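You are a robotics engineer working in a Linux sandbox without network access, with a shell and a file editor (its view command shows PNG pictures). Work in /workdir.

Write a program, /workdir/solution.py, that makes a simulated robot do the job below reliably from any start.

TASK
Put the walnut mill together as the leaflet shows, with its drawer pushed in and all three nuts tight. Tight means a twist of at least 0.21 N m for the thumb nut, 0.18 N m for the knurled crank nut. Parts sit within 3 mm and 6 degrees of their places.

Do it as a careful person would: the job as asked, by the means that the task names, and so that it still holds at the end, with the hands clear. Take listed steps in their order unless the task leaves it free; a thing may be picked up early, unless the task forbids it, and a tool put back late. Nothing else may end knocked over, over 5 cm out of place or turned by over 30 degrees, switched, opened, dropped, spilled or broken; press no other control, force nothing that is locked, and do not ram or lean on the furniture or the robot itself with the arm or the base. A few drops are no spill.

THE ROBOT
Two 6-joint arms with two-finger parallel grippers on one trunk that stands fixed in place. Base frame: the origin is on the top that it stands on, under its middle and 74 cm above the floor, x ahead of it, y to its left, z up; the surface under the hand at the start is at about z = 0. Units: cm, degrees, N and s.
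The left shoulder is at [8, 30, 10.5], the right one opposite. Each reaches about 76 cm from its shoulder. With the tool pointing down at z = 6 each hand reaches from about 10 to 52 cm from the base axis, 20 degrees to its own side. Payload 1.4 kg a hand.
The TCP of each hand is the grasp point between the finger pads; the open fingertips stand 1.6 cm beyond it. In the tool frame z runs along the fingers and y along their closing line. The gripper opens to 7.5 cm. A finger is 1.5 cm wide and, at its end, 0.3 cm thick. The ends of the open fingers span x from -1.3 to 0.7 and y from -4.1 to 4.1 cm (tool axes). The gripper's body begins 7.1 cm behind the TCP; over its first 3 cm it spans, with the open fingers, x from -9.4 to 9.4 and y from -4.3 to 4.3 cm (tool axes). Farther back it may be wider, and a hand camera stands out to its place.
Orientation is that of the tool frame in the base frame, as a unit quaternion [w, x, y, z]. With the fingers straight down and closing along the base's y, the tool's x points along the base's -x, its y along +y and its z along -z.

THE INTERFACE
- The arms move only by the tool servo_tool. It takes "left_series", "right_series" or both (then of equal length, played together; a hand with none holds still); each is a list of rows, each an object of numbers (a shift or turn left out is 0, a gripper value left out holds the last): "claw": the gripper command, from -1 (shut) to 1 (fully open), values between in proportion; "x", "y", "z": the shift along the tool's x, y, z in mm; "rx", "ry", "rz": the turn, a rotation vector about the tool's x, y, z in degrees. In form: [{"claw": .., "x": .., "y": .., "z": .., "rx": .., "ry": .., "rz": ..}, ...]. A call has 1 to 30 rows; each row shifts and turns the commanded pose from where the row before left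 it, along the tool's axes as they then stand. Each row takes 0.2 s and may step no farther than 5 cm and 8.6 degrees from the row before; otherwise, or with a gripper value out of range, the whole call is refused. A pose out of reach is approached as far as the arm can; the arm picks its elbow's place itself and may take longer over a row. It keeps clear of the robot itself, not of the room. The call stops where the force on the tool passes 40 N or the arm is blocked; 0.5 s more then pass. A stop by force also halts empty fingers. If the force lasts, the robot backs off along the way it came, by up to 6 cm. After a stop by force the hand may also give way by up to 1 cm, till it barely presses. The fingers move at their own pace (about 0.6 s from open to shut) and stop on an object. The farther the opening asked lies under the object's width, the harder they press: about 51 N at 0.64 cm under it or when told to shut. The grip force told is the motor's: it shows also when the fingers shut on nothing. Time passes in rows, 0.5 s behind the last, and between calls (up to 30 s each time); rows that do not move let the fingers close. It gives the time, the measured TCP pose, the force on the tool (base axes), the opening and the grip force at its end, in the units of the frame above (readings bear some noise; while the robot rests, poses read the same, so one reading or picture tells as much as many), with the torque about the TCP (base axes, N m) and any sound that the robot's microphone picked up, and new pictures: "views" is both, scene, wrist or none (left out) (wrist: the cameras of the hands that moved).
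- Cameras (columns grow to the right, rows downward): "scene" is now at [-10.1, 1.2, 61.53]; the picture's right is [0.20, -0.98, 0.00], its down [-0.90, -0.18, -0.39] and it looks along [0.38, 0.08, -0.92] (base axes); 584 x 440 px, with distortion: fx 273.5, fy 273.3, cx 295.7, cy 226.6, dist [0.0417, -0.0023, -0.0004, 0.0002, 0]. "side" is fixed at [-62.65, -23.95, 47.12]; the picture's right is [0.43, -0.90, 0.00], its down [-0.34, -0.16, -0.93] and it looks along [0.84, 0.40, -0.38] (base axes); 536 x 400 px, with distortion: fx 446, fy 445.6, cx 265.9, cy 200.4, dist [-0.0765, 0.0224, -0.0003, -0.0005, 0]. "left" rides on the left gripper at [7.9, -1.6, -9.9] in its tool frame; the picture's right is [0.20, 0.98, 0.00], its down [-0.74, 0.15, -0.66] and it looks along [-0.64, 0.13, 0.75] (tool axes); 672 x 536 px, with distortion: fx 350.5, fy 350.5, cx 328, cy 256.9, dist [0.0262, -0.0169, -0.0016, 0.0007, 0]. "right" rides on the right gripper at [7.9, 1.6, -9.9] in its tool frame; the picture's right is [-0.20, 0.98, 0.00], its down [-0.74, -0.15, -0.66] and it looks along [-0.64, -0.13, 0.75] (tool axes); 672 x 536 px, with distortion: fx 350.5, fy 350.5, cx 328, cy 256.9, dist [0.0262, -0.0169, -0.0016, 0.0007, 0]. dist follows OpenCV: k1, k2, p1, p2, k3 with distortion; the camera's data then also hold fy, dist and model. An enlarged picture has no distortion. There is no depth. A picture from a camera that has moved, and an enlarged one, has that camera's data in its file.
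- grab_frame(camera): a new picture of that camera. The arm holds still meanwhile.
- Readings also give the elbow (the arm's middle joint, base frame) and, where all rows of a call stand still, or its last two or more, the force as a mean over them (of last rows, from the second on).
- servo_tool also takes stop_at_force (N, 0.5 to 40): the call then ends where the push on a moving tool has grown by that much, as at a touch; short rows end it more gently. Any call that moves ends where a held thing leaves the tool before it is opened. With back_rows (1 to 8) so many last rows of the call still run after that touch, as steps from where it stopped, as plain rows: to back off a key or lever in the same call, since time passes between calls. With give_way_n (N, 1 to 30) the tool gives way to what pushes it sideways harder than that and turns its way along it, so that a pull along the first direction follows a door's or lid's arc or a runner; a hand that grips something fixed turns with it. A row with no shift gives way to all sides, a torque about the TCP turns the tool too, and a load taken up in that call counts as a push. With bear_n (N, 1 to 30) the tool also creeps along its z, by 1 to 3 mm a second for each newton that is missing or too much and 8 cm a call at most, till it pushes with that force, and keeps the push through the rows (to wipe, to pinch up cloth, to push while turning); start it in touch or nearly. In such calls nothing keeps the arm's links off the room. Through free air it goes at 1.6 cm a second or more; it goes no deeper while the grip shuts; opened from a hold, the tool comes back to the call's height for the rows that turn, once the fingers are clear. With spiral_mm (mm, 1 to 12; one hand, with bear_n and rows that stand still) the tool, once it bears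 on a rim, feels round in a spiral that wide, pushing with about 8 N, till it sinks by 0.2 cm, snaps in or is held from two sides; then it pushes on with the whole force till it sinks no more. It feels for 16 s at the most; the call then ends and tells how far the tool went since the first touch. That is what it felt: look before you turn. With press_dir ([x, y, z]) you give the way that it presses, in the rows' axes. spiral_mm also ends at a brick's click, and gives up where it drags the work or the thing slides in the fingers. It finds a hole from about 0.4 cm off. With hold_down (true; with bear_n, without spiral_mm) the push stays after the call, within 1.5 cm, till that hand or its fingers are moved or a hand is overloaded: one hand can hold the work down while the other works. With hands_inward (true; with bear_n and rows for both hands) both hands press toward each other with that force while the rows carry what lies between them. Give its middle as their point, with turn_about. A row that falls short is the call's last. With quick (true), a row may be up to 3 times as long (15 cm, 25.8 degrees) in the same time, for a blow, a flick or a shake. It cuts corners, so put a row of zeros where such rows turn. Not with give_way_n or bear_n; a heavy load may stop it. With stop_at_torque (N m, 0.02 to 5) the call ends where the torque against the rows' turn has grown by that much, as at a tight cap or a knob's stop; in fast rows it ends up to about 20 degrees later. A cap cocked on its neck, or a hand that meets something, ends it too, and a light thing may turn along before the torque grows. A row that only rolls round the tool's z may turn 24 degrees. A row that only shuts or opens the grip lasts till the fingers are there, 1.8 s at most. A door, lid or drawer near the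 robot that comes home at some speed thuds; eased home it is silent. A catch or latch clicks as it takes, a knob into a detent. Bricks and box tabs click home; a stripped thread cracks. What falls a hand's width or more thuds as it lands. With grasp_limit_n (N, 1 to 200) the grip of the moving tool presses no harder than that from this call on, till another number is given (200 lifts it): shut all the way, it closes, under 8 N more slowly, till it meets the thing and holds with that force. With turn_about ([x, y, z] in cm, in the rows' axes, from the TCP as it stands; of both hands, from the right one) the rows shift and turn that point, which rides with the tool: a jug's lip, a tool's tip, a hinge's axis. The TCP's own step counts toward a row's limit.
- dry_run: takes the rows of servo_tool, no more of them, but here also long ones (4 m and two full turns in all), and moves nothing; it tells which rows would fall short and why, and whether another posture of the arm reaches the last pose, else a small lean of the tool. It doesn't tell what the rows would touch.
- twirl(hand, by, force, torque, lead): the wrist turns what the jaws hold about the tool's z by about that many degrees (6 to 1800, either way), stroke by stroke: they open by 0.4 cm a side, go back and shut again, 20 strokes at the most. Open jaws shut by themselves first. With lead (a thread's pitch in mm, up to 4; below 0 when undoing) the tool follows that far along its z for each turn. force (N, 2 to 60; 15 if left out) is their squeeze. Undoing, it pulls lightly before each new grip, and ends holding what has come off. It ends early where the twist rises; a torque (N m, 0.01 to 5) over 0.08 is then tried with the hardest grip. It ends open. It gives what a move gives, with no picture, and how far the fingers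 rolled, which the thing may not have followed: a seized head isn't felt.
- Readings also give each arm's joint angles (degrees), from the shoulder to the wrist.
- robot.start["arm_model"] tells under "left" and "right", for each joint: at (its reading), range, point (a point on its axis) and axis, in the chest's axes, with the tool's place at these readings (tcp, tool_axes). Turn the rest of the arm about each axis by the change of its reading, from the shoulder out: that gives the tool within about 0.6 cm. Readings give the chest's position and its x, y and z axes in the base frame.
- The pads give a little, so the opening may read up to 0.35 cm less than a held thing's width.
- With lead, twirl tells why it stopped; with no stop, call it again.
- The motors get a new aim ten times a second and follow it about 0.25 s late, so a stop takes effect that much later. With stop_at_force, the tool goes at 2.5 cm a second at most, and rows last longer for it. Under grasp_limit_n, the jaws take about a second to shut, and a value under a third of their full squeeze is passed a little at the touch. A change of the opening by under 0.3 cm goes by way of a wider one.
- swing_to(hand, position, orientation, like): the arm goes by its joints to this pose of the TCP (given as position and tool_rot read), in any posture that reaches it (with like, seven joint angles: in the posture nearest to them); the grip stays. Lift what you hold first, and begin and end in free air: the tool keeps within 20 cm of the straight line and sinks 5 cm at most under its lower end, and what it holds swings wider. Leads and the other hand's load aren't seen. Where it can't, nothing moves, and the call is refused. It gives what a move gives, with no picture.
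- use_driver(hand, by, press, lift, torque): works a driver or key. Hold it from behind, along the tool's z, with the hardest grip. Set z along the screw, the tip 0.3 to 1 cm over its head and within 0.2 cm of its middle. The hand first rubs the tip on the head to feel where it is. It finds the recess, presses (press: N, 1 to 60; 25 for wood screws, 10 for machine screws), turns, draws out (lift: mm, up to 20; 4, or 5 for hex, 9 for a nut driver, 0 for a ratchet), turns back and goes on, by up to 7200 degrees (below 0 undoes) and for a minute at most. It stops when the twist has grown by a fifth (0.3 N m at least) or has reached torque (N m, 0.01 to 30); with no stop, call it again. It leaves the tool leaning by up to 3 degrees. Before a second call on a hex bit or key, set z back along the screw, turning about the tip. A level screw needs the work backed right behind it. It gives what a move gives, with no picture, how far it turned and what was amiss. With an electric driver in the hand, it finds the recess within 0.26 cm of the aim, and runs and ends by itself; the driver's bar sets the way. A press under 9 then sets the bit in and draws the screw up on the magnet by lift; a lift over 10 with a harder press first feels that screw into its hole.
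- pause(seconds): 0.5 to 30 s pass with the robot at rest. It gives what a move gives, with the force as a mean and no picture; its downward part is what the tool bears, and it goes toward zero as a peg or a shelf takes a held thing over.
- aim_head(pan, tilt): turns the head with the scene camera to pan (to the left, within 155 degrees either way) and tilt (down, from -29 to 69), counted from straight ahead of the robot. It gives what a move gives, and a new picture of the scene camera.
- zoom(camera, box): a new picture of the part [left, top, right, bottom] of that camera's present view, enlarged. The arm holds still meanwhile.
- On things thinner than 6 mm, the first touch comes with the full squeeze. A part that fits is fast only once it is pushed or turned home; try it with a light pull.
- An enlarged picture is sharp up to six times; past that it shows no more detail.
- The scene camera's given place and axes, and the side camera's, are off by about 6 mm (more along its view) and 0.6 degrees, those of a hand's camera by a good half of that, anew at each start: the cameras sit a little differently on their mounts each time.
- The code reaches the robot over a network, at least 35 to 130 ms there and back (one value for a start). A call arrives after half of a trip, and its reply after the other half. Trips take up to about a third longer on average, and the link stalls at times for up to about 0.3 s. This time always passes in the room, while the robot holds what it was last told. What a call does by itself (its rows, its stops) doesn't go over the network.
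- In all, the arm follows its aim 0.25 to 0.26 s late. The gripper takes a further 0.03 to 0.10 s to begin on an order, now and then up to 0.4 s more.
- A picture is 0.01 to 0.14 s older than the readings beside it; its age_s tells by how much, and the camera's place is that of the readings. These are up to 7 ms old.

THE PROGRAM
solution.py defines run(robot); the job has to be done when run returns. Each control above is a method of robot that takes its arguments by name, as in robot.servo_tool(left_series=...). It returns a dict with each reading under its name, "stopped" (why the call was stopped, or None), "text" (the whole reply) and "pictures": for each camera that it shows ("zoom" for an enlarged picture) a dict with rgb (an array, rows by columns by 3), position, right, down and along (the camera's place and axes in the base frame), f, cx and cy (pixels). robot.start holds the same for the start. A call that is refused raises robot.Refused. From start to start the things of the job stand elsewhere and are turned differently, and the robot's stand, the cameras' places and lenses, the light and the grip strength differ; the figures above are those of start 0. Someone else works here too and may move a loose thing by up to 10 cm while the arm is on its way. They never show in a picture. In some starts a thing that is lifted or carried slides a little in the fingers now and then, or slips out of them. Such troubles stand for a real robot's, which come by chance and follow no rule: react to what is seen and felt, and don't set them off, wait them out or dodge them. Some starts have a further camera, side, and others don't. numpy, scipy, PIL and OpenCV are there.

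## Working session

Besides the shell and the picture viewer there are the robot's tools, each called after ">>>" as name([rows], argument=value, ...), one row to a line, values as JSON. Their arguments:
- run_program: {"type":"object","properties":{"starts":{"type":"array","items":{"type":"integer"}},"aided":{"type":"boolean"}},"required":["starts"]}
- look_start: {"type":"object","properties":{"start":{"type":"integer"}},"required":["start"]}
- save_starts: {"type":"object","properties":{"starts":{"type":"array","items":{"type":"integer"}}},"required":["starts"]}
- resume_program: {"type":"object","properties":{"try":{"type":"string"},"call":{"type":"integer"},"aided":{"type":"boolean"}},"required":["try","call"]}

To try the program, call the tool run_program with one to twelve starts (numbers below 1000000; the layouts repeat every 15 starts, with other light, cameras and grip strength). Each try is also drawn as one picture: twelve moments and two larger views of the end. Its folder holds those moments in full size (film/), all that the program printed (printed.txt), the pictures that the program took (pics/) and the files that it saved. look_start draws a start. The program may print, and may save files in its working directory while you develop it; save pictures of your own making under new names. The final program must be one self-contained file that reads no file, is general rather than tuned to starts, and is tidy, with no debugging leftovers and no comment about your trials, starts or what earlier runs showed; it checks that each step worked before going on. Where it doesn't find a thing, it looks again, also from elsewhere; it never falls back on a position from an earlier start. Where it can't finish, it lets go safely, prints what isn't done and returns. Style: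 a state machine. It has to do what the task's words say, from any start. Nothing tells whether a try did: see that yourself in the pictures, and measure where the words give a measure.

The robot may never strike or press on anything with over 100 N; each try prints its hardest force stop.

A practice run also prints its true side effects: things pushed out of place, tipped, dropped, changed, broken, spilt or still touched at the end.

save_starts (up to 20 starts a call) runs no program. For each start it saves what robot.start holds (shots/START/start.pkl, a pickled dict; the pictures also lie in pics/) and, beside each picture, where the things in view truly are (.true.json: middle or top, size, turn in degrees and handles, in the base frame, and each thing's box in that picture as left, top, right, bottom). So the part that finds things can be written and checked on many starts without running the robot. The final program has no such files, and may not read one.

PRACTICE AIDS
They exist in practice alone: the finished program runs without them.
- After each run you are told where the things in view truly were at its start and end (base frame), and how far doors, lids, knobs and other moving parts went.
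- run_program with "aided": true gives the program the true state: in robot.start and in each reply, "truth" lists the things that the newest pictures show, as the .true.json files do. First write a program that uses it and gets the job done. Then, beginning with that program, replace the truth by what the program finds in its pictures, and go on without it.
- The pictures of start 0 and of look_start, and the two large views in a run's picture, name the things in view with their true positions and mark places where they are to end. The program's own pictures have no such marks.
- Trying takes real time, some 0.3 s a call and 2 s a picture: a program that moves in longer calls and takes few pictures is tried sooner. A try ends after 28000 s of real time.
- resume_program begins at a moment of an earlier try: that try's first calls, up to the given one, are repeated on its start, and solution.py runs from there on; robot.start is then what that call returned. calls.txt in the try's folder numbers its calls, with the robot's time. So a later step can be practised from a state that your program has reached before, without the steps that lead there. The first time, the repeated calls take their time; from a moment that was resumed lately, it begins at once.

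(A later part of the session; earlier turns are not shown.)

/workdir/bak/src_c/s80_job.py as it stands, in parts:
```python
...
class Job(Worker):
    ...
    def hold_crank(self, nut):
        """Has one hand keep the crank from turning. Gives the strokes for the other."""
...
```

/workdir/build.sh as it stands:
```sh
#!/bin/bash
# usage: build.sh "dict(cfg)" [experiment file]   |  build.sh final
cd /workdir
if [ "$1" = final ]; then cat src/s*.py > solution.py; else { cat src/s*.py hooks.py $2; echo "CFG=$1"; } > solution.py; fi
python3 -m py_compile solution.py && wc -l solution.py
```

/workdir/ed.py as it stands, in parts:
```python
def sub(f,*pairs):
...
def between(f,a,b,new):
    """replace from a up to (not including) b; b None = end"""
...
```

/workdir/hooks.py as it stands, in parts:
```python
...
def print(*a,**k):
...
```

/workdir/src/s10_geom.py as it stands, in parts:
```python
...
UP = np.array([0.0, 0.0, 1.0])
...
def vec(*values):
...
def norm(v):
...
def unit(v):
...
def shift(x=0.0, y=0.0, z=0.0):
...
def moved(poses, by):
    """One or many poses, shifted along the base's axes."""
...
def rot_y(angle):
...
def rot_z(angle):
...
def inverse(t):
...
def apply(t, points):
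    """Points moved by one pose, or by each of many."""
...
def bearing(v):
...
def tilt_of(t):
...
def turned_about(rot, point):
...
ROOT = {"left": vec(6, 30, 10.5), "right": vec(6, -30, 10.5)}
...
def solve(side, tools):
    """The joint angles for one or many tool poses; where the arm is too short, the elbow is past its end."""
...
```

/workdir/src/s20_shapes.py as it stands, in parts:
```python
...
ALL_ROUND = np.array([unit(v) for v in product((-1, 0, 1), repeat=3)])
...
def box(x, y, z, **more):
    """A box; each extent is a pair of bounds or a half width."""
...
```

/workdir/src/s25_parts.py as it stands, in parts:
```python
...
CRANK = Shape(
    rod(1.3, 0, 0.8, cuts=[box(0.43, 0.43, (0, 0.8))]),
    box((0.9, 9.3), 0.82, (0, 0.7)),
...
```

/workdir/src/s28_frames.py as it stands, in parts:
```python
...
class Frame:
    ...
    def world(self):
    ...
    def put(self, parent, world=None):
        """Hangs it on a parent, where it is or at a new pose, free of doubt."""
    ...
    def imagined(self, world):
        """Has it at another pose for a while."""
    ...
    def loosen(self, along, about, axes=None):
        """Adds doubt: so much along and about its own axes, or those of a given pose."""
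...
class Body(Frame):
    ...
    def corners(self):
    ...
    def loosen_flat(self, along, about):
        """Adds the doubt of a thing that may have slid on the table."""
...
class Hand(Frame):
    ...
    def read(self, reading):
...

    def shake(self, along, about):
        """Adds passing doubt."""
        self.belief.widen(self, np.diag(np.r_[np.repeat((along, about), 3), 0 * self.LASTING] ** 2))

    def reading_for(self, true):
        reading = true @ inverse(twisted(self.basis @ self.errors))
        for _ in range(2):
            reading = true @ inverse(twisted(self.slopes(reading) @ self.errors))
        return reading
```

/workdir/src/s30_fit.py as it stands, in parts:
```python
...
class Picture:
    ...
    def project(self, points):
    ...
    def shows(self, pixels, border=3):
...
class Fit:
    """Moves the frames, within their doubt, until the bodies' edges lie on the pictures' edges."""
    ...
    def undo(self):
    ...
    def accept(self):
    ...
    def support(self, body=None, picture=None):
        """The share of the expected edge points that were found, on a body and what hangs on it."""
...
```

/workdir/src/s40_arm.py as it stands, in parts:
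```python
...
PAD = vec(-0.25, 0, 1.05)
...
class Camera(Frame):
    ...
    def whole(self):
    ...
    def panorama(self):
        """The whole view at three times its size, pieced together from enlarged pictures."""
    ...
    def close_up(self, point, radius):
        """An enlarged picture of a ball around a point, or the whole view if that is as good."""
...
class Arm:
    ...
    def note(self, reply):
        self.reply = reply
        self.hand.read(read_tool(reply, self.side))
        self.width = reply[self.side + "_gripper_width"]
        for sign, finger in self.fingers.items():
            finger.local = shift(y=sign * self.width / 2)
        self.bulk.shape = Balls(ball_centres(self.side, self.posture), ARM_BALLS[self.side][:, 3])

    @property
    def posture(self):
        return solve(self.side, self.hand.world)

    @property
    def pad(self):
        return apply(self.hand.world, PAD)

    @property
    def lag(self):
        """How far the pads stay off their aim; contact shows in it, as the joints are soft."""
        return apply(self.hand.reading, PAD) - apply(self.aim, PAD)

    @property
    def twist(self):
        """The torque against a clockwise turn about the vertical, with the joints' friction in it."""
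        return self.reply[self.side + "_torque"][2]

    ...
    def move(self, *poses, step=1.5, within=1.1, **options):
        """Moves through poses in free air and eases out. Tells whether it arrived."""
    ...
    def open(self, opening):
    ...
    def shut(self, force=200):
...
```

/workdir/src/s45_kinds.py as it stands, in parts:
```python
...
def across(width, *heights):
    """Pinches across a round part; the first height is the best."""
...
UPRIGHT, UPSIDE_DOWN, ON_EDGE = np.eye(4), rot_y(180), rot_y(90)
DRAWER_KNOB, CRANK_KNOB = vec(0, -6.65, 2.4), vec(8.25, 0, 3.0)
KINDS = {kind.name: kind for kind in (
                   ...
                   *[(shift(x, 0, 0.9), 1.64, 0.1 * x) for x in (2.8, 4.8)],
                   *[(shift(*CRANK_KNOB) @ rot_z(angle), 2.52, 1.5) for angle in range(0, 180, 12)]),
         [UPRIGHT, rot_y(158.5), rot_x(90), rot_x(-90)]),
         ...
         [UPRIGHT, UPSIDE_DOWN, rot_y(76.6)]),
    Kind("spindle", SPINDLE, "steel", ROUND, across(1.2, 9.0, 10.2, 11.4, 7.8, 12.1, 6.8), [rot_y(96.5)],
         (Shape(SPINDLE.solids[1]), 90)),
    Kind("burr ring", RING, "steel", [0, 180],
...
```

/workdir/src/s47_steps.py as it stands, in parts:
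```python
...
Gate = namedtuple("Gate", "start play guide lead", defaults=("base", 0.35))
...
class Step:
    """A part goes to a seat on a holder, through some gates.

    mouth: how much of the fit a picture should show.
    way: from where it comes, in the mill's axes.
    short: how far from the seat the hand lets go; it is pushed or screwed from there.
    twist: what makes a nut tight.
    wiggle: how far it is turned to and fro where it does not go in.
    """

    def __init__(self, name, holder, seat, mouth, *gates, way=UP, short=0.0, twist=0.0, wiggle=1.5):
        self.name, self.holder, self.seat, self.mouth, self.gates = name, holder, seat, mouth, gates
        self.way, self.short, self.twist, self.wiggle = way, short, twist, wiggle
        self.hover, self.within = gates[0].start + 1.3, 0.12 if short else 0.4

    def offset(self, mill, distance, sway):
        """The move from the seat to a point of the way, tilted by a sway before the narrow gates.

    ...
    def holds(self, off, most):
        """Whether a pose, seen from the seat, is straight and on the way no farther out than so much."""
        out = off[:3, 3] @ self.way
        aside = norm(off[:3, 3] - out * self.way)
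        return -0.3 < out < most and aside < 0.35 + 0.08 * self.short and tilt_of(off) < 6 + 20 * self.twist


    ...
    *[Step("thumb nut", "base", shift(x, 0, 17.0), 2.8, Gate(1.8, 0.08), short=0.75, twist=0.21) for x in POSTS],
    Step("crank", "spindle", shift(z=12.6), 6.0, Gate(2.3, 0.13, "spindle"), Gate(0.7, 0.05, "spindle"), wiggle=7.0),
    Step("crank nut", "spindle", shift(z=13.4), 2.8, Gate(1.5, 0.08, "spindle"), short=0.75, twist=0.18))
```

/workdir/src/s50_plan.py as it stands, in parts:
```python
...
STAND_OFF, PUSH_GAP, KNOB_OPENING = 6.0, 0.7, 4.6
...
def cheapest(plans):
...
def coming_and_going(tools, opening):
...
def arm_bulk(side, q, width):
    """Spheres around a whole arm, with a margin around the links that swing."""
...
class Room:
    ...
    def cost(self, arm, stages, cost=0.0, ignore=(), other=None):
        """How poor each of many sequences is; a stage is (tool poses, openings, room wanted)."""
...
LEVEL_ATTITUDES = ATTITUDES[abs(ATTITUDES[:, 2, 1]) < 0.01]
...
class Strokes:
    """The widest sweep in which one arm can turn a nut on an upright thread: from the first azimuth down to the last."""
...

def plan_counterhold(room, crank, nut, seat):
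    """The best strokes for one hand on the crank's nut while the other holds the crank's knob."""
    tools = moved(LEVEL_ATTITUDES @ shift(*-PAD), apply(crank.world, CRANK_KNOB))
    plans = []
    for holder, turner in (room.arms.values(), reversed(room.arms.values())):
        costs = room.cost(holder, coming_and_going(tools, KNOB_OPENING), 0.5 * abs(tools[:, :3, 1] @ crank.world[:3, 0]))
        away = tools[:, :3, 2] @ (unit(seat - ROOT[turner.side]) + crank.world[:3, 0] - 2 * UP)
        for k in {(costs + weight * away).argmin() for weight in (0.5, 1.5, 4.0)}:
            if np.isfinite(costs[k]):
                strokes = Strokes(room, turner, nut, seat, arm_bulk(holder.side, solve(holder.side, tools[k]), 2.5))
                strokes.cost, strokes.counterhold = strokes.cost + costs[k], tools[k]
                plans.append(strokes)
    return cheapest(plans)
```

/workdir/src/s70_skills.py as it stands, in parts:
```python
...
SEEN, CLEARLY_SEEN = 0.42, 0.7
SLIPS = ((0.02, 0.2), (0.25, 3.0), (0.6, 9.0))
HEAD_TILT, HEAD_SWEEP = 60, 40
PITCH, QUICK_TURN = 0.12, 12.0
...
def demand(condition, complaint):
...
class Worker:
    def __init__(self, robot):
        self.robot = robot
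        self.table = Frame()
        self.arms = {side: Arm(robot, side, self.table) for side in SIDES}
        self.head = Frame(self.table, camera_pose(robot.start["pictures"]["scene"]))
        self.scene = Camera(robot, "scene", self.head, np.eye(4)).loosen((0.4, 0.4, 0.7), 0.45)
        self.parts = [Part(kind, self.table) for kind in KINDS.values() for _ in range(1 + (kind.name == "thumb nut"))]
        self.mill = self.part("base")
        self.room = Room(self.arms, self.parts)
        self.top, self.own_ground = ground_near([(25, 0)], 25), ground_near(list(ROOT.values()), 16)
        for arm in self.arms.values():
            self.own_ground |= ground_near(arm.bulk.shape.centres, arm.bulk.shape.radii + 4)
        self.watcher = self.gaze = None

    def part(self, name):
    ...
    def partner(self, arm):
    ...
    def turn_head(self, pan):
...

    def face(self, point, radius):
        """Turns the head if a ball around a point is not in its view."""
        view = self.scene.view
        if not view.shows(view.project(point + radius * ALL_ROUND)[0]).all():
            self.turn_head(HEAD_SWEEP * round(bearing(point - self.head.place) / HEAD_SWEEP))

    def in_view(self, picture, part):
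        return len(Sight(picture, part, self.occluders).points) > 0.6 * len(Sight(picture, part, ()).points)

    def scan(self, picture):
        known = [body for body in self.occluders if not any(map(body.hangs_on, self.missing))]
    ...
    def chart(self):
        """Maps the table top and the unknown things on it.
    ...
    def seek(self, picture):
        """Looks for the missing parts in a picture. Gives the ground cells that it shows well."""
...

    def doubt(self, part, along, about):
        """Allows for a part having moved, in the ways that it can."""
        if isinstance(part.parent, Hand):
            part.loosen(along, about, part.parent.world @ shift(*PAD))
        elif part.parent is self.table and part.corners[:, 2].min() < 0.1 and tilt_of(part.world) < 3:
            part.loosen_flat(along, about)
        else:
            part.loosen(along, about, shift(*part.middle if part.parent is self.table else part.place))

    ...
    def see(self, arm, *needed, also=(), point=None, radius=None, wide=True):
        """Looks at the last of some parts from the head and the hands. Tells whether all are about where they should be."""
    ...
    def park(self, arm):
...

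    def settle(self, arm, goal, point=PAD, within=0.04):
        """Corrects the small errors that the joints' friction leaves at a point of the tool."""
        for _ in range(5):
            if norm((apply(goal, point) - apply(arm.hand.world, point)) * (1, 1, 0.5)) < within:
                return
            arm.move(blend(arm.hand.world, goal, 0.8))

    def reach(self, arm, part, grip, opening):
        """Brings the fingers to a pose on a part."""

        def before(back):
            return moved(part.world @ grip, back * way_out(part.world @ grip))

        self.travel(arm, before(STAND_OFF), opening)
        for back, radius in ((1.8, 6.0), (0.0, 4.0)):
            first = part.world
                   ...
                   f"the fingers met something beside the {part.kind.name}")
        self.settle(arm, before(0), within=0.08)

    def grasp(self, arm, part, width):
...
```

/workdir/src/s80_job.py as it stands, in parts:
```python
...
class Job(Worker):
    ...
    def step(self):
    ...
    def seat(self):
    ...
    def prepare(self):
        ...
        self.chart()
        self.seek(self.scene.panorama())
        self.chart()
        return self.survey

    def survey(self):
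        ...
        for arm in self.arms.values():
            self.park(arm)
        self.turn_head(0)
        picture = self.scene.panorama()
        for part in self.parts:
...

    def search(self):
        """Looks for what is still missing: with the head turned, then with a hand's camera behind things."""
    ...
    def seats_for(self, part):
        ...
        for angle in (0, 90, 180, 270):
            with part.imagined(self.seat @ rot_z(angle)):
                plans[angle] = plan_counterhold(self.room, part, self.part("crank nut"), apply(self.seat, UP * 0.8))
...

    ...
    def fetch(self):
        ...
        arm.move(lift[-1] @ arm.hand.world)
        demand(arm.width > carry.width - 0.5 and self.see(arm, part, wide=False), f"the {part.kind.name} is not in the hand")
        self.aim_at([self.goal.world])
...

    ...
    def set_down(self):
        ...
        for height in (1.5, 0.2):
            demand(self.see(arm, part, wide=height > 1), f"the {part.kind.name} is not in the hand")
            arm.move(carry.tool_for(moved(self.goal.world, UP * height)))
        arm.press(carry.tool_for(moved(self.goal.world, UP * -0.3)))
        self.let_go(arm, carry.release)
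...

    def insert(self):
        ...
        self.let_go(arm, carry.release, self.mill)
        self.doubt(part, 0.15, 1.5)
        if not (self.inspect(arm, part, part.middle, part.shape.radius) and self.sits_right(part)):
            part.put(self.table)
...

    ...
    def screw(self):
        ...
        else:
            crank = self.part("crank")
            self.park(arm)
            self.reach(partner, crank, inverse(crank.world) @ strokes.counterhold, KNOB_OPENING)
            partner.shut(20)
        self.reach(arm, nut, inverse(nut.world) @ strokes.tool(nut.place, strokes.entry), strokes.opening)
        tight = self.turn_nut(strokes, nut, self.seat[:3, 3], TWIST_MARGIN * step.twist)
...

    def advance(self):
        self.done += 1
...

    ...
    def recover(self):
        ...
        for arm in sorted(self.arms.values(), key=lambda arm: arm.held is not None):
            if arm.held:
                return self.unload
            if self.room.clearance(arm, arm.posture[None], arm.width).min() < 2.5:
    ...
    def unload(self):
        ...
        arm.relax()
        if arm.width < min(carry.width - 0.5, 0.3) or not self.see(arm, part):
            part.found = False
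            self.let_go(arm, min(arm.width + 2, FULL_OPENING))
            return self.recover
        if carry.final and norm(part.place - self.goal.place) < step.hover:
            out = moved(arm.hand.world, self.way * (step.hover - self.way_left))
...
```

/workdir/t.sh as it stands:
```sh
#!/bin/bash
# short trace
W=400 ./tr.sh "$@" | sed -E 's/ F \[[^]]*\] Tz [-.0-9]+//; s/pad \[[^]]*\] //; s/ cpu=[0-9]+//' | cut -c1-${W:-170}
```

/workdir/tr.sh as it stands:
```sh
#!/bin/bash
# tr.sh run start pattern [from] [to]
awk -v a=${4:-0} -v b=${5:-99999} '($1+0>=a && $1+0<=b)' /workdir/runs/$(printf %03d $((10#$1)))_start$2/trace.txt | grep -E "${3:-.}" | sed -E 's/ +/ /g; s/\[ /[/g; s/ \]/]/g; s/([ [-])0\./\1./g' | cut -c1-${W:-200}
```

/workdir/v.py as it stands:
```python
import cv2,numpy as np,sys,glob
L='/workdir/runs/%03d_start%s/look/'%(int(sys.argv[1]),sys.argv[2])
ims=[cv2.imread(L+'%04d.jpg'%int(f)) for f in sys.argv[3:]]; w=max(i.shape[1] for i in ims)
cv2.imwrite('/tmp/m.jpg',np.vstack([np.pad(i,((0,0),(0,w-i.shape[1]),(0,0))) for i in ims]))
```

View /tmp/m.jpg

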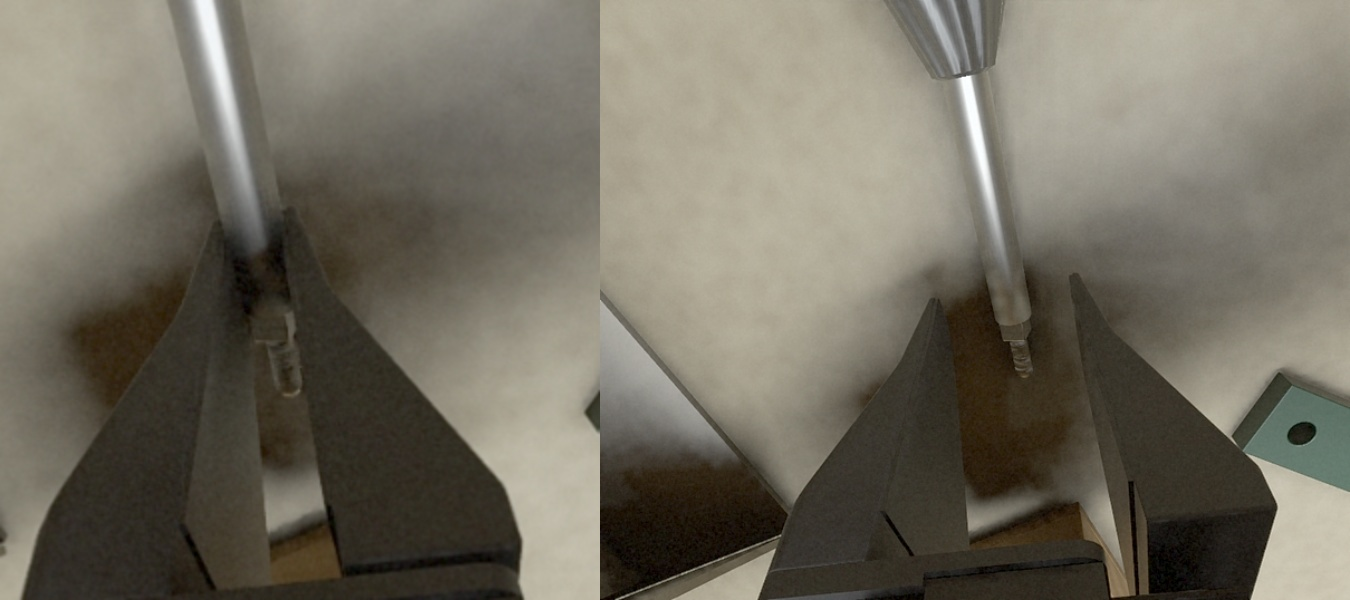

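```bash
cd /workdir && cat > tw.py <<'EOF'
import sys,re,glob
for d in sorted(glob.glob('/workdir/runs/%03d_*'%int(sys.argv[1]))):
    if len(sys.argv)>2 and not d.endswith('start'+sys.argv[2]): continue
    o=d[14:]
    for l in open(d+'/trace.txt'):
        m=re.search(r'Tz (\S+)',l)
        if 'STATE screw' in l: o+='\n %s %s:'%(l.split()[0],l.split()[3]); k=0
        elif 'press<tighten' in l: o+=' T%d'%round(100*float(m[1]))
        elif 'turn_nut<screw' in l:
            w=float(re.search(r' w (\S+)',l)[1]); k+=1
            if k==2 and w<3.2: o+=' %d'%round(100*float(m[1]))
            if w>3.2: k=0
        elif 'torque grew' in l: o+=' !'
    print(o)
EOF
python3 tw.py 22
```

```text
022_start30
 664 thumb: 10 14 10 15 0 12 18 11 13 16 13 12 15 11 11 13 14 12 12 5 12 ! -6 T22 T30 T36 T41 T52 T42 T52
 790 thumb: 15 12 9 16 12 7 14 14 5 10 -2 9 13 14 30 ! 1 T11 T27 T14 T31 T17 T19 T15 ! -7 T27 T23 T25 T17 T26 T19 T19 T18 ! -13 T17 T28 T36 T25 T21 T29 T42 T22 T25 T24 T27 T24 T29 T48 T24 T30 T24 T29 T27 T26 T33 T37 T24 T29 T47 T31 T36 T42 T37 ! -9 T35 T21 T29 T35 T54 T42 T40 T39 T48 T58
022_start31
 460 thumb: 11 15 15 11 6 13 11 12 13 13 7 16 16 14 12 8 12 5 10 16 12 6 8 18 ! -17 T21 T29 T29 T30 T35 T35 T40 T66 T49
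 597 thumb: 10 7 10 15 14 14 7 13 13 13 13 13 8 16 13 10 3 21 15 ! -12 T14 T23 T10 T4 T11 T14 T23 ! -11 T20 T14 T9 T18 T17 T39 T19 T41 T14 T22 T25 ! -3 T22 T28 T12 T32 T30 T50 T98
022_start33
 483 thumb: 12 7 12 10 11 11 10 12 8 15 8 8 8 12 12 10 13 13 ! -6 T20 T30 T30 T40 T47 T61
 601 thumb: 11 6 11 4 12 11 14 12 15 13 16 15 12 15 6 16 ! -8 T6 T24 T9 T23 T13 T15 T19 ! -7 T17 T23 T20 T23 T24 T16 T14 ! -5 T-2 T17 T17 T29 T14 T25 T13 ! -17 T13 T11 T25 T15 T20 T23 T17 T17 ! -3 T16 T32 T14 T31 T17 T30 T12 ! -4 T21 T15 T14 T9 T16 T14 T16 19 ! -2 T7 T16 T5 T7 T21 T17 T-3 ! -12 T17 T23 T18 T22 T26 T21 T24 T34 T27 T21 T33 T19 T19 T21 ! -13 T8 T16 T17 T15 T18 T33 T35 T16 T18 T22 ! -7 T19 T23 T29 T38 T24 T28 T23 T40 T35 T29 T47 T35 T29 T32 T36 T31 T38 T39 T45 T38 T35 T32 ! -12 T21 T39 T24 T31 T31 T36 T60 T36 T38 T40 T34 T61 T64
022_start37
 438 thumb: 13 12 6 13 13 14 13 13 10 10 12 9 8 5 10 12 13 13 ! -1 T23 T12 T31 T39 T55 T52
 564 thumb: 14 0 16 10 14 12 16 15 14 15 14 11 9 10 8 10 14 13 13 11 8 8 18 ! -14 T9 T11 T8 T12 T11 T13 T21 14 24 9 12 ! -13 T29 T31 T29 T23 T22 T35 T7 T17 ! -13 T33 T31 T27 T22 T24 T22 T29 T36 T29 T23 T17 T24 T38 T28 T23 T25 ! -10 T22 T40 T27 T26 T23 T28 T34 T31 T18 T47 T41 T28 T41 T27 T14 T51 ! -11 T18 T22 T30 T31 T32 T34 T40 T30 T38 T36 T36 T41 T59 T43 T42 T38 ! -15 T39 T39 T64 T69
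```

```bash
cd /workdir && grep -n "^def \|^[A-Z_, ]* =" src/s10_geom.py | cut -c1-110 | tr '\n' ';' ; cat > /tmp/e.py <<'EOF'
from ed import *
f='src/s28_frames.py'
between(f,'    def shake(','    def reading_for','')
f='src/s47_steps.py'
sub(f,'''    wiggle: how far it is turned to and fro where it does not go in.
''','''    wiggle: how far it is turned to and fro where it does not go in.
    droop: how far it tips under its own weight until a nut holds it.
''','''twist=0.0, wiggle=1.5):''','''twist=0.0, wiggle=1.5, droop=0.0):''',
'''        self.hover, self.within = gates[0].start + 1.3, 0.12 if short else 0.4
''','''        self.hover, self.within = gates[0].start + 1.3, 0.12 if short else 0.6
        self.droop = shift(z=0.015 * droop) @ rot_y(droop)
''','''        return -0.3 < out < most and aside < 0.35 + 0.08 * self.short and tilt_of(off) < 6 + 20 * self.twist''',
'''        return (-0.3 < out < most + self.droop[2, 3] and aside < 0.6 + 0.04 * self.short
                and tilt_of(off) < 6 + 20 * self.twist + 1.2 * tilt_of(self.droop))''',
'''Gate(0.7, 0.05, "spindle"), wiggle=7.0),''','''Gate(0.7, 0.08, "spindle"),
         wiggle=7.0, droop=14.0),''')
f='src/s25_parts.py'
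sub(f,'box(0.43, 0.43, (0, 0.8))','box(0.48, 0.48, (0, 0.8))')
f='src/s50_plan.py'
between(f,'def plan_counterhold',None,'') if 0 else None
s=open(f).read(); s=s[:s.index('def plan_counterhold')]+'''def levelled(crank, seat):
    """The crank's pose once it is lifted level under its nut's seat."""
    return shift(*seat - 0.8 * UP) @ rot_z(bearing(crank.world[:3, 0]))


def plan_counterhold(room, crank, nut, seat):
    """The best strokes for one hand on the crank's nut while the other holds the crank level by its knob."""
    level = levelled(crank, seat)
    tools = moved(LEVEL_ATTITUDES @ shift(*-PAD), apply(level, CRANK_KNOB))
    grips, plans = inverse(level) @ tools, []
    for holder, turner in (room.arms.values(), reversed(room.arms.values())):
        costs = room.cost(holder, coming_and_going(crank.world @ grips, KNOB_OPENING), abs(grips[:, 0, 1]))
        with crank.imagined(level):
            costs = room.cost(holder, coming_and_going(tools, KNOB_OPENING), 0.5 * costs)
            away = tools[:, :3, 2] @ (unit(seat - ROOT[turner.side]) + level[:3, 0] - 2 * UP)
            for k in {(costs + weight * away).argmin() for weight in (0.5, 1.5, 4.0)}:
                if np.isfinite(costs[k]):
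                    strokes = Strokes(room, turner, nut, seat, arm_bulk(holder.side, solve(holder.side, tools[k]), 2.5))
                    strokes.cost, strokes.counterhold = strokes.cost + costs[k], grips[k]
                    plans.append(strokes)
    return cheapest(plans)
'''
open(f,'w').write(s)
f='src/s70_skills.py'
sub(f,'''HEAD_TILT, HEAD_SWEEP = 60, 40''','''HEAD_TILT, HEAD_SWEEP, NECK = 60, 40, vec(-16, 0, 0)''',
'''.loosen((0.4, 0.4, 0.7), 0.45)''','''.loosen((0.6, 0.6, 1.2), 0.6)''')
between(f,'    def face(','    def in_view','''    def face(self, point, radius):
        """Turns the head no farther from straight ahead than a ball around a point needs."""
        view = self.scene.view
        for pan in range(0, 160, HEAD_SWEEP) if point[1] > 0 else range(0, -160, -HEAD_SWEEP):
            ball = apply(turned_about(rot_z(self.gaze - pan), NECK), point + radius * ALL_ROUND)
            if view.shows(view.project(ball)[0]).all():
                break
        self.turn_head(pan)

''')
sub(f,'''        elif part.parent is self.table and part.corners[:, 2].min() < 0.1 and tilt_of(part.world) < 3:
            part.loosen_flat(along, about)
''','''        elif part.parent is self.table and part.corners[:, 2].min() < 0.4:
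            part.loosen_flat(along, about)
            if tilt_of(part.world) > 3:
                part.loosen(along / 8, about / 4, shift(*part.middle))
''','''    def settle(self, arm, goal, point=PAD, within=0.04):''','''    def settle(self, arm, goal, point=PAD, within=0.1):''',
'''        self.settle(arm, before(0), within=0.08)''','''        self.settle(arm, before(0))''')
f='src/s80_job.py'
sub(f,'''        self.seek(self.scene.panorama())
        self.chart()
''','''        self.seek(self.scene.panorama())
        self.calibrate_head()
        self.chart()
''','''with part.imagined(self.seat @ rot_z(angle)):''','''with part.imagined(self.seat @ rot_z(angle) @ self.step.droop):''',
'''        self.doubt(part, 0.15, 1.5)
        if not (self''','''        part.local = part.local @ step.droop
        self.doubt(part, 0.15, 1.5 + 0.4 * tilt_of(step.droop))
        if not (self''',
'''            crank = self.part("crank")
            self.park(arm)
            self.reach(partner, crank, inverse(crank.world) @ strokes.counterhold, KNOB_OPENING)
            partner.shut(20)
''','''            self.park(arm)
            self.hold_crank(partner, strokes.counterhold)
''','''    def advance(self):''','''    def hold_crank(self, arm, grip):
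        """Takes the crank by its knob and lifts it level."""
        crank = self.part("crank")
        self.reach(arm, crank, grip, KNOB_OPENING)
        self.grasp(arm, crank, KNOB_WIDTH)
        for _ in range(3):
            tool = levelled(crank, self.seat[:3, 3]) @ inverse(crank.local)
            arm.move(tool, step=0.4)
            self.settle(arm, tool)
            seen = self.see(arm, self.mill, crank, wide=False)
            if not seen or tilt_of(crank.world) < 1.5:
                break
        arm.held = None
        crank.put(self.mill).loosen(0.05, 1.0)
        demand(seen, "the crank does not show")

    def advance(self):''')
sub('src/s70_skills.py','''    def doubt(self''','''    def calibrate_head(self):
        """Finds the head camera's true place from how it sees the parts as the head turns."""
        for pan in (HEAD_SWEEP, -HEAD_SWEEP):
            self.turn_head(pan)
            pictures = [self.scene.whole()] + [self.scene.close_up(self.mill.middle, 18)] * self.mill.found
            pairs = [(picture, part) for picture in pictures for part in self.parts if part.found]
            if pairs:
                fit = Fit(pairs, self.occluders).search()
                fit.accept() if fit.support() > SEEN else fit.undo()

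    def doubt(self''')
sub('src/s45_kinds.py','''DRAWER_KNOB, CRANK_KNOB = vec(0, -6.65, 2.4), vec(8.25, 0, 3.0)''','''DRAWER_KNOB, CRANK_KNOB, KNOB_WIDTH = vec(0, -6.65, 2.4), vec(8.25, 0, 3.0), 2.52''','rot_z(angle), 2.52, 1.5)','rot_z(angle), KNOB_WIDTH, 1.5)',
'''across(1.2, 9.0, 10.2, 11.4, 7.8, 12.1, 6.8), [rot_y(96.5)],
         (Shape''','''across(1.2, 9.0, 7.8, 6.8, 10.2) + [(shift(z=11.4), 1.2, 5.0)],
         [rot_y(96.5)], (Shape''')
sub('src/s40_arm.py','''        """The torque against a clockwise turn about the vertical, with the joints' friction in it."""
        return self.reply[self.side + "_torque"][2]''','''        """The torque against a clockwise turn about the vertical through the pads, with the joints' friction in it."""
        lever = (self.hand.place - self.pad) / 100
        return (self.reply[self.side + "_torque"] + np.cross(lever, self.reply[self.side + "_ft_force"]))[2]''')
EOF
PYTHONPATH=. python3 /tmp/e.py; cat ed.py; ./t.sh 22 37 'STATE' 560 800
```

```text
19:UP = np.array([0.0, 0.0, 1.0]);20:SIDES = ("left", "right");21:RANDOM = np.random.default_rng(0);24:def vec(*values):;28:def norm(v):;32:def unit(v):;36:def wrap(angle, period=360.0):;40:def turn(rotvec):;45:def rotvec_of(rot):;49:def pose(rot=None, at=(0, 0, 0)):;57:def shift(x=0.0, y=0.0, z=0.0):;61:def moved(poses, by):;68:def hinge(axis, angle):;78:def rot_x(angle):;82:def rot_y(angle):;86:def rot_z(angle):;90:def flat_pose(x, y, yaw=0.0, z=0.0):;94:def twisted(twist):;99:def twist_of(t):;103:def twist_map(t):;110:def inverse(t):;114:def apply(t, points):;120:def yaw_of(t):;124:def bearing(v):;128:def heading(angle):;132:def angle_between(a, b):;136:def tilt_of(t):;140:def gap(a, b):;145:def blend(a, b, share):;150:def aligning(a, b):;155:def turned_about(rot, point):;159:DOWN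 = pose(np.diag([-1.0, 1.0, -1.0]));162:def tool_pose(at, azimuth, lean=0.0):;171:ROOT = {"left": vec(6, 30, 10.5), "right": vec(6, -30, 10.5)};172:SHOULDER_OUT, UPPER_ARM, FOREARM, FOREARM_RISE = 2.0, 26.4, 24.5, 6.0;173:WRIST, HAND, HAND_OFFSET = 7.4, 16.63, 4.4;174:JOINT_LOW = {"left": vec(-173, -88, 16, -88, -88, -118), "right": vec(-148, -88, 16, -88, -88, -118)};175:JOINT_HIGH = {"left": vec(148, 118, 175, 88, 88, 118), "right": vec(173, 118, 175, 88, 88, 118)};178:def joints_from_reading(side, reading):;184:def links(side, q):;197:def forward(side, q):;201:def solve(side, tools):;225:def joint_room(side, q):;230:def read_tool(reply, side):;235:def row_between(a, b):;241:def jacobian(side, q):;def sub(f,*pairs):
    f='/workdir/'+f; s=open(f).read()
    for a,b in zip(pairs[::2],pairs[1::2]):
        assert s.count(a)==1,(f,s.count(a),a[:80])
        s=s.replace(a,b)
    open(f,'w').write(s)
def between(f,a,b,new):
    """replace from a up to (not including) b; b None = end"""
    f='/workdir/'+f; s=open(f).read(); assert s.count(a)==1,(f,s.count(a),a)
    i=s.index(a); j=len(s) if b is None else s.index(b,i+1)
    open(f,'w').write(s[:i]+new+s[j:])
564 STATE choose thumb nut t=1351 
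564 STATE screw thumb nut t=1352 
761 STATE advance thumb nut t=1974 
761 STATE choose crank t=1974 
761 STATE fetch crank t=1981 crank left cost 3.2 final True w 2.52 q [-75. -7. 139. 9. -6. -8.] -> [-24. . 86. 55. 4. 6.]
765 STATE recover crank t=1996 
765 STATE survey crank t=1996 
777 STATE search crank t=2016 
783 STATE choose crank t=2025 
783 STATE fetch crank t=2033 crank left cost 3.4 final True w 2.6 q [-72. 24. 104. 32. 36. 59.] -> [-29. 13. 76. 59. 23. 32.]
797 STATE insert crank t=2061 
```

```bash
cd /workdir && cat > /tmp/e.py <<'EOF'
from ed import *
sub('src/s40_arm.py','''    @property
    def lag(self):''','''    @property
    def gripping(self):
        """Whether fingers that were told to shut have something between them."""
        return self.width > 0.1

    @property
    def lag(self):''')
f='src/s80_job.py'
sub(f,'''demand(arm.width > carry.width - 0.5 and self.see(arm, part, wide=False)''','''demand(arm.gripping and self.see(arm, part, wide=False)''',
'''            demand(self.see(arm, part, wide=height > 1), f"the {part.kind.name} is not in the hand")
''','''            self.see(arm, part, wide=height > 1)
            demand(arm.gripping, f"the {part.kind.name} is not in the hand")
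''','''            if arm.held:
                return self.unload''','''            if arm.held and isinstance(self.plan, Carry):
                return self.unload''',
'''        if arm.width < min(carry.width - 0.5, 0.3) or not self.see(arm, part):
''','''        if not arm.gripping:
''','''        if carry.final and norm(part.place''','''        self.see(arm, part)
        if carry.final and norm(part.place''')
EOF
PYTHONPATH=. python3 /tmp/e.py; grep -h "shut<grasp" runs/022*/trace.txt | grep -oE " w [0-9.]+" | sort | tr '\n' ' '; ./build.sh "dict(until='s.setbacks>=3 or time.time()-t0>1500',resume='/workdir/runs/022_start37/ck/0783_choose.pkl')"
```

```text
 w 0.32  w 0.42  w 0.43  w 0.43  w 0.47  w 0.94  w 0.99  w 1.09  w 1.12  w 1.12  w 1.13  w 1.13  w 1.13  w 1.13  w 1.14  w 1.14  w 1.15  w 1.15  w 2.37  w 2.37  w 2.38  w 2.38  w 2.38  w 2.42  w 2.44  w 2.45  w 2.45  w 2.46  w 2.46  w 2.46  w 2.46  w 2.46  w 2.47  w 2.47  w 2.47  w 2.81  w 2.82  w 2.82  w 2.84  w 2.85  w 2.86  w 2.88  w 2.89  w 2.89  w 2.91  w 2.91  w 2.91  w 2.92  w 2.92  w 2.94  w 2.96  w 5.11  w 5.12 2736 solution.py
```

>>> resume_program(try="022_start37", call=783)

```text
start 37: the program ran to its end; ended at 1433 s after 204 calls; force stops 0; side effects: none; picture: runs/023_start37/film.png
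truly, at the start (base frame, cm): walnut mill base middle [41.8, 8.0, 9.4], turned 150.0 degrees; nut drawer middle [43.7, 35.6, 2.3], turned -153.0 degrees; burr ring middle [26.3, 25.6, 1.0], turned 71.0 degrees; burr spindle middle [24.8, 14.9, 1.2], turned 127.0 degrees; mill hopper middle [64.3, 29.5, 2.7], turned 124.0 degrees; bridge bar middle [36.6, -27.3, 0.5], turned 169.0 degrees; brass bushing middle [37.0, 25.5, 1.1], turned -28.0 degrees; mill crank middle [13.8, -5.0, 2.2], turned 54.0 degrees; thumb nut middle [16.3, 5.8, 0.7], turned 120.0 degrees; thumb nut middle [6.6, -14.4, 0.7], turned 100.0 degrees; knurled crank nut middle [17.2, 22.9, 0.7], turned -54.0 degrees; bag of walnuts middle [20.5, -38.9, 9.5], turned -147.0 degrees; spindle block middle [30.1, -6.0, 1.5], turned -135.0 degrees; leaflet middle [60.4, -5.5, 13.3], turned -138.0 degrees; tea tin middle [2.5, -59.8, 5.8], turned -124.0 degrees
truly, at the end (base frame, cm): walnut mill base middle [41.8, 8.0, 9.4], turned 150.0 degrees; nut drawer middle [41.7, 7.8, 3.9], turned 150.0 degrees; burr ring middle [40.6, 5.8, 10.8], turned -30.0 degrees; burr spindle middle [40.6, 5.9, 14.1], turned -28.0 degrees; mill hopper middle [40.5, 5.7, 13.3], turned 47.0 degrees; bridge bar middle [40.6, 5.8, 16.5], turned 149.0 degrees; brass bushing middle [40.6, 5.9, 17.2], turned -113.0 degrees; mill crank middle [42.8, 9.9, 20.4], turned 62.0 degrees; thumb nut middle [36.0, 8.5, 17.7], turned 24.0 degrees; thumb nut middle [45.2, 3.2, 17.7], turned -157.0 degrees; knurled crank nut middle [40.7, 5.9, 21.3], turned 36.0 degrees; bag of walnuts middle [20.5, -38.9, 9.5], turned -147.0 degrees; spindle block middle [30.1, -6.0, 1.5], turned -135.0 degrees; leaflet middle [60.4, -5.5, 13.3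], turned -138.0 degrees
insert: the crank nut or the mill is not where it was
screw: the fingers missed the crank nut
screw: the crank has been turned
until 9 428
```

```bash
cd /workdir; ./t.sh 23 37 'STATE|LOOK|PRINT|!!|press' 815 | cut -c1-150; python3 tw.py 23
```

```text
820 press<pass_gate l 5 lag [.15 .01 .44] w 2.44 off [.16 -. .59] rot [-.41 -.27 .22]
821 press<rub l 26 lag [.73 -.76 .44] w 2.44 off [-.09 .27 .05] rot [.63 1.2 -3.82]
822 press<pass_gate l 6 lag [.03 -.03 .12] w 2.44 off [.04 -.03 .02] rot [-.31 -.03 -.33]
823 press<lower l 4 lag [.05 -.05 .68] w 2.44 off [.06 -.06 -.02] rot [-.63 -.51 -.28]
828 LOOK True 7 crank=0.69 .7/0.6/0.7 dhand [-.02 -.02 .01] dlocal [.16 .05 .11 4.33 1.38 -19.2] 
828 STATE choose crank t=97 
828 STATE advance crank t=97 
828 STATE choose crank nut t=97 
828 STATE fetch crank nut t=101 crank nut right cost 2.4 final True w 2.54 q [77. 32. 97. 6. -5. -5.] -> [47. 19. 70. 47. 6. 7.]
833 LOOK True 4 crank n=0.68 .5/0.7/0.6 dhand [-.04 .22 .12] dlocal [.01 .03 . .07 .03 -.17] 
836 LOOK True 4 crank n=0.61 .0/0.6 dhand [.07 -.02 .18] dlocal [.03 .01 . .02 -.01 .05] 
841 LOOK True 4 crank n=0.66 .0/0.7 dhand [-. . -.] dlocal [-.04 -1.15 -.14 -2.64 1.19 -.93] 
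841 STATE insert crank nut t=122 
844 LOOK True 4 base=0.63 .6 dhand [-. .05 -.12] dlocal [.03 .16 . -.02 . -5.41] 
848 LOOK True 13 crank n=0.00 .0/0.0/0.0/0.0 dhand [-.3 -.03 .15] dlocal [.07 .18 .03 .46 -.71 .62] 
853 LOOK False 4 crank n=0.00 base=0.41 .0/0.0/0.0/0.0 dhand [.03 -. -.06] dlocal [-. . . -.01 . .07] 
853 PRINT insert: the crank nut or the mill is not where it was
853 STATE recover crank nut t=153 
853 STATE unload crank nut t=153 
858 LOOK True 4 crank n=0.48 .3/0.2/0.5/0.7 dhand [.01 .01 .02] dlocal [.05 .05 -.04 .98 -.09 -.42] 
861 STATE set_down crank nut t=174 
865 LOOK True 4 crank n=0.69 .4/0.7/0.7 dhand [.04 . -.2] dlocal [-.14 .04 .04 -1.37 .43 -1.98] 
868 LOOK True 4 crank n=0.70 .0/0.7 dhand [. . .] dlocal [.01 . . .02 -.05 -.02] 
870 press<set_down r 3 lag [.05 .19 .15] w 2.42 off [.05 .19 -.13] rot [.36 .07 -1.78]
874 LOOK True 4 crank n=0.67 .6/0.7 dhand [.09 .1 -.11] dlocal [.17 .38 . . . -.02] 
874 STATE recover crank nut t=202 
874 STATE survey crank nut t=202 
885 STATE search crank nut t=216 
891 STATE choose crank nut t=225 
891 STATE fetch crank nut t=230 crank nut left cost 1.8 final True w 2.54 q [-49. -8. 143. 13. 25. 34.] -> [-38. 8. 81. 53. -10. -13.]
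895 LOOK True 1 crank n=0.77 base=0.71 .8/0.7/0.7 dhand [.02 .1 .05] dlocal [.04 . . . . 2.87] 
898 LOOK True 4 crank n=0.68 .7/0.7 dhand [.05 -.02 .] dlocal [-.01 -.01 . . . -.08] 
904 LOOK True 4 crank n=0.66 .7/0.6 dhand [-.03 -.02 -.02] dlocal [.06 -.02 .01 -.45 -.49 .03] 
904 STATE insert crank nut t=250 
907 LOOK True 1 base=0.75 .8 dhand [.03 .09 -.01] dlocal [-. .03 . -. . -.45] 
911 LOOK True 10 crank n=0.00 .0/0.0/0.0/0.0 dhand [.02 -.05 -.05] dlocal [. -.02 .01 .12 -.02 .08] 
916 LOOK True 13 crank n=0.00 .0/0.0/0.0 dhand [-.03 -.06 -.06] dlocal [-.02 .01 . -.04 .04 -.03] 
922 press<pass_gate l 4 lag [.08 -.08 -.22] w 2.42 off [.1 -.04 .73] rot [.69 .3 .29]
923 press<lower l 4 lag [-.04 .02 .52] w 2.42 off [-.01 .02 .57] rot [-.31 -.73 .19]
930 LOOK True 4 crank n=0.74 base=0.54 .8/0.7/0.6/0.8 dhand [.08 .07 -.07] dlocal [-.02 .02 -.05 .36 .7 .07] 
930 STATE choose crank nut t=313 
930 STATE screw crank nut t=314 
936 LOOK True 4 crank=0.76 .7/0.7/0.8 dhand [.09 -.09 .06] dlocal [.06 -.02 -.03 1.66 -.52 -5.46] 
939 LOOK True 1 crank=0.77 base=0.80 .7/0.8 dhand [.03 .09 -.02] dlocal [-.02 .01 .01 -.8 .36 -.4] 
949 LOOK True 1 crank=0.84 base=0.80 .8/0.8 dhand [.03 . -.05] dlocal [-. -.02 .02 -.61 .04 -.3] 
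953 LOOK True 4 crank n=0.68 .7/0.7/0.6 dhand [-.15 .03 .01] dlocal [.13 -.07 .05 .21 .21 .05] 
956 LOOK True 1 crank n=0.71 base=0.78 .8/0.7 dhand [.04 -.06 .07] dlocal [.01 -.03 -.01 .04 .03 .01] 
959 PRINT screw: the fingers missed the crank nut
959 STATE recover crank nut t=383 
964 STATE survey crank nut t=397 
977 STATE search crank nut t=413 
983 STATE choose crank nut t=421 
983 STATE screw crank nut t=421 
987 LOOK True 4 crank=0.71 .7/0.7/0.7 dhand [-.01 .09 .01] dlocal [.04 -. .23 -.65 15.29 1.74] 
987 PRINT screw: the crank has been turned
987 STATE recover crank nut t=428 
987 PRINT until 9 428
023_start37
 930 crank:
 983 crank:
```

```bash
cd /workdir && W=160 ./tr.sh 23 37 . 940 965;  python3 v.py 23 37 841 844 930 956
```

```text
940 move<reach l 3 pad [44.82 13.4 20.22] lag [-.06 .17 -.02] w 4.63 F [-1.9 1.2 .2] Tz -.02 
941 move<settle l 1 pad [44.88 13.23 20.19] lag [. -.03 -.05] w 4.63 F [-.6 .5 .7] Tz .01 
942 shut<grasp l 2 pad [44.93 13.18 20.19] lag [.05 -.05 -.] w 2.39 F [-.5 .3 .5] Tz -.03 
943 move<hold_crank l 6 pad [44.84 12.59 22.06] lag [.11 -.11 -.12] w 2.39 F [-.3 1.6 -4.6] Tz -.07 off [.03 -.12 -.8] rot [2.88 1.16 158.23]
944 move<settle l 1 pad [44.89 12.74 22.16] lag [.13 .06 .01] w 2.39 F [-1. -1.6 3.1] Tz .1 off [.15 .03 -.81] rot [1.85 .38 158.5]
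945 move<settle l 1 pad [44.8 12.61 22.15] lag [.02 -.1 -.01] w 2.39 F [1.4 .7 .3] Tz -.04 off [.06 -.1 -.83] rot [1.6 .31 158.43]
946 move<settle l 1 pad [44.8 12.6 22.15] lag [.04 -.09 -.01] w 2.39 F [1.3 1.3 .3] Tz -.02 off [.06 -.11 -.83] rot [1.6 .31 158.43]
947 move<settle l 1 pad [44.67 12.69 22.17] lag [-.09 .01 .01] w 2.39 F [2.6 -.2 1.] Tz -.02 off [-.06 -.03 -.81] rot [1.6 .32 158.57]
949 LOOK True 1 crank=0.84 base=0.80 .8/0.8 dhand [.03 . -.05] dlocal [-. -.02 .02 -.61 .04 -.3] 
950 move<travel r 20 pad [40.03 2.31 27.02] lag [-.31 -.31 -.06] w 4.11 F [1.5 .4 2.3] Tz -.1 
953 LOOK True 4 crank n=0.68 .7/0.7/0.6 dhand [-.15 .03 .01] dlocal [.13 -.07 .05 .21 .21 .05] 
954 move<reach r 6 pad [40.49 4.74 23.38] lag [-.08 .2 -.02] w 4.11 F [1. -.2 .8] Tz -.02 
956 LOOK True 1 crank n=0.71 base=0.78 .8/0.7 dhand [.04 -.06 .07] dlocal [.01 -.03 -.01 .04 .03 .01] 
957 move<reach r 3 pad [40.48 5.47 21.88] lag [-.13 .07 .06] w 4.11 F [. .3 .4] Tz .04 
958 move<settle r 1 pad [40.59 5.39 21.79] lag [-.01 -.02 -.03] w 4.11 F [-8.3 -6. -6.3] Tz -.01 
959 turn_nut<screw r 4 pad [40.92 5.96 23.05] lag [.27 .49 1.12] w .0 F [1. -.4 1.9] Tz .0 
959 PRINT screw: the fingers missed the crank nut
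959 STATE recover crank nut t=383 cpu=65 
960 relax<let_go l 4 pad [44.68 12.7 22.26] lag [-.01 .01 .12] w 3.87 F [.6 -.4 -.3] Tz -.02 
961 move<let_go l 7 pad [41.85 16.23 26.06] lag [-.03 .05 -.2] w 3.87 F [.6 -.3 -.5] Tz .04 
962 relax<let_go r 4 pad [41.01 6.16 23.15] lag [.11 .2 .07] w 1.51 F [-1.8 -1.5 -1.8] Tz .06 
963 move<let_go r 7 pad [42.15 3.49 27.15] lag [1.06 .39 -1.33] w 1.51 F [4.5 2.5 3.2] Tz -.05 
964 move<let_go r 3 pad [42.15 3.54 27.45] lag [1.07 .44 -1.06] w 1.51 F [2. 2.6 2.6] Tz -.03 
964 STATE survey crank nut t=397 cpu=65 
965 move<travel l 18 pad [31.95 41.93 35.57] lag [-.04 -.16 .1] w 3.87 F [-.4 1.3 -1.] Tz -.03 
```

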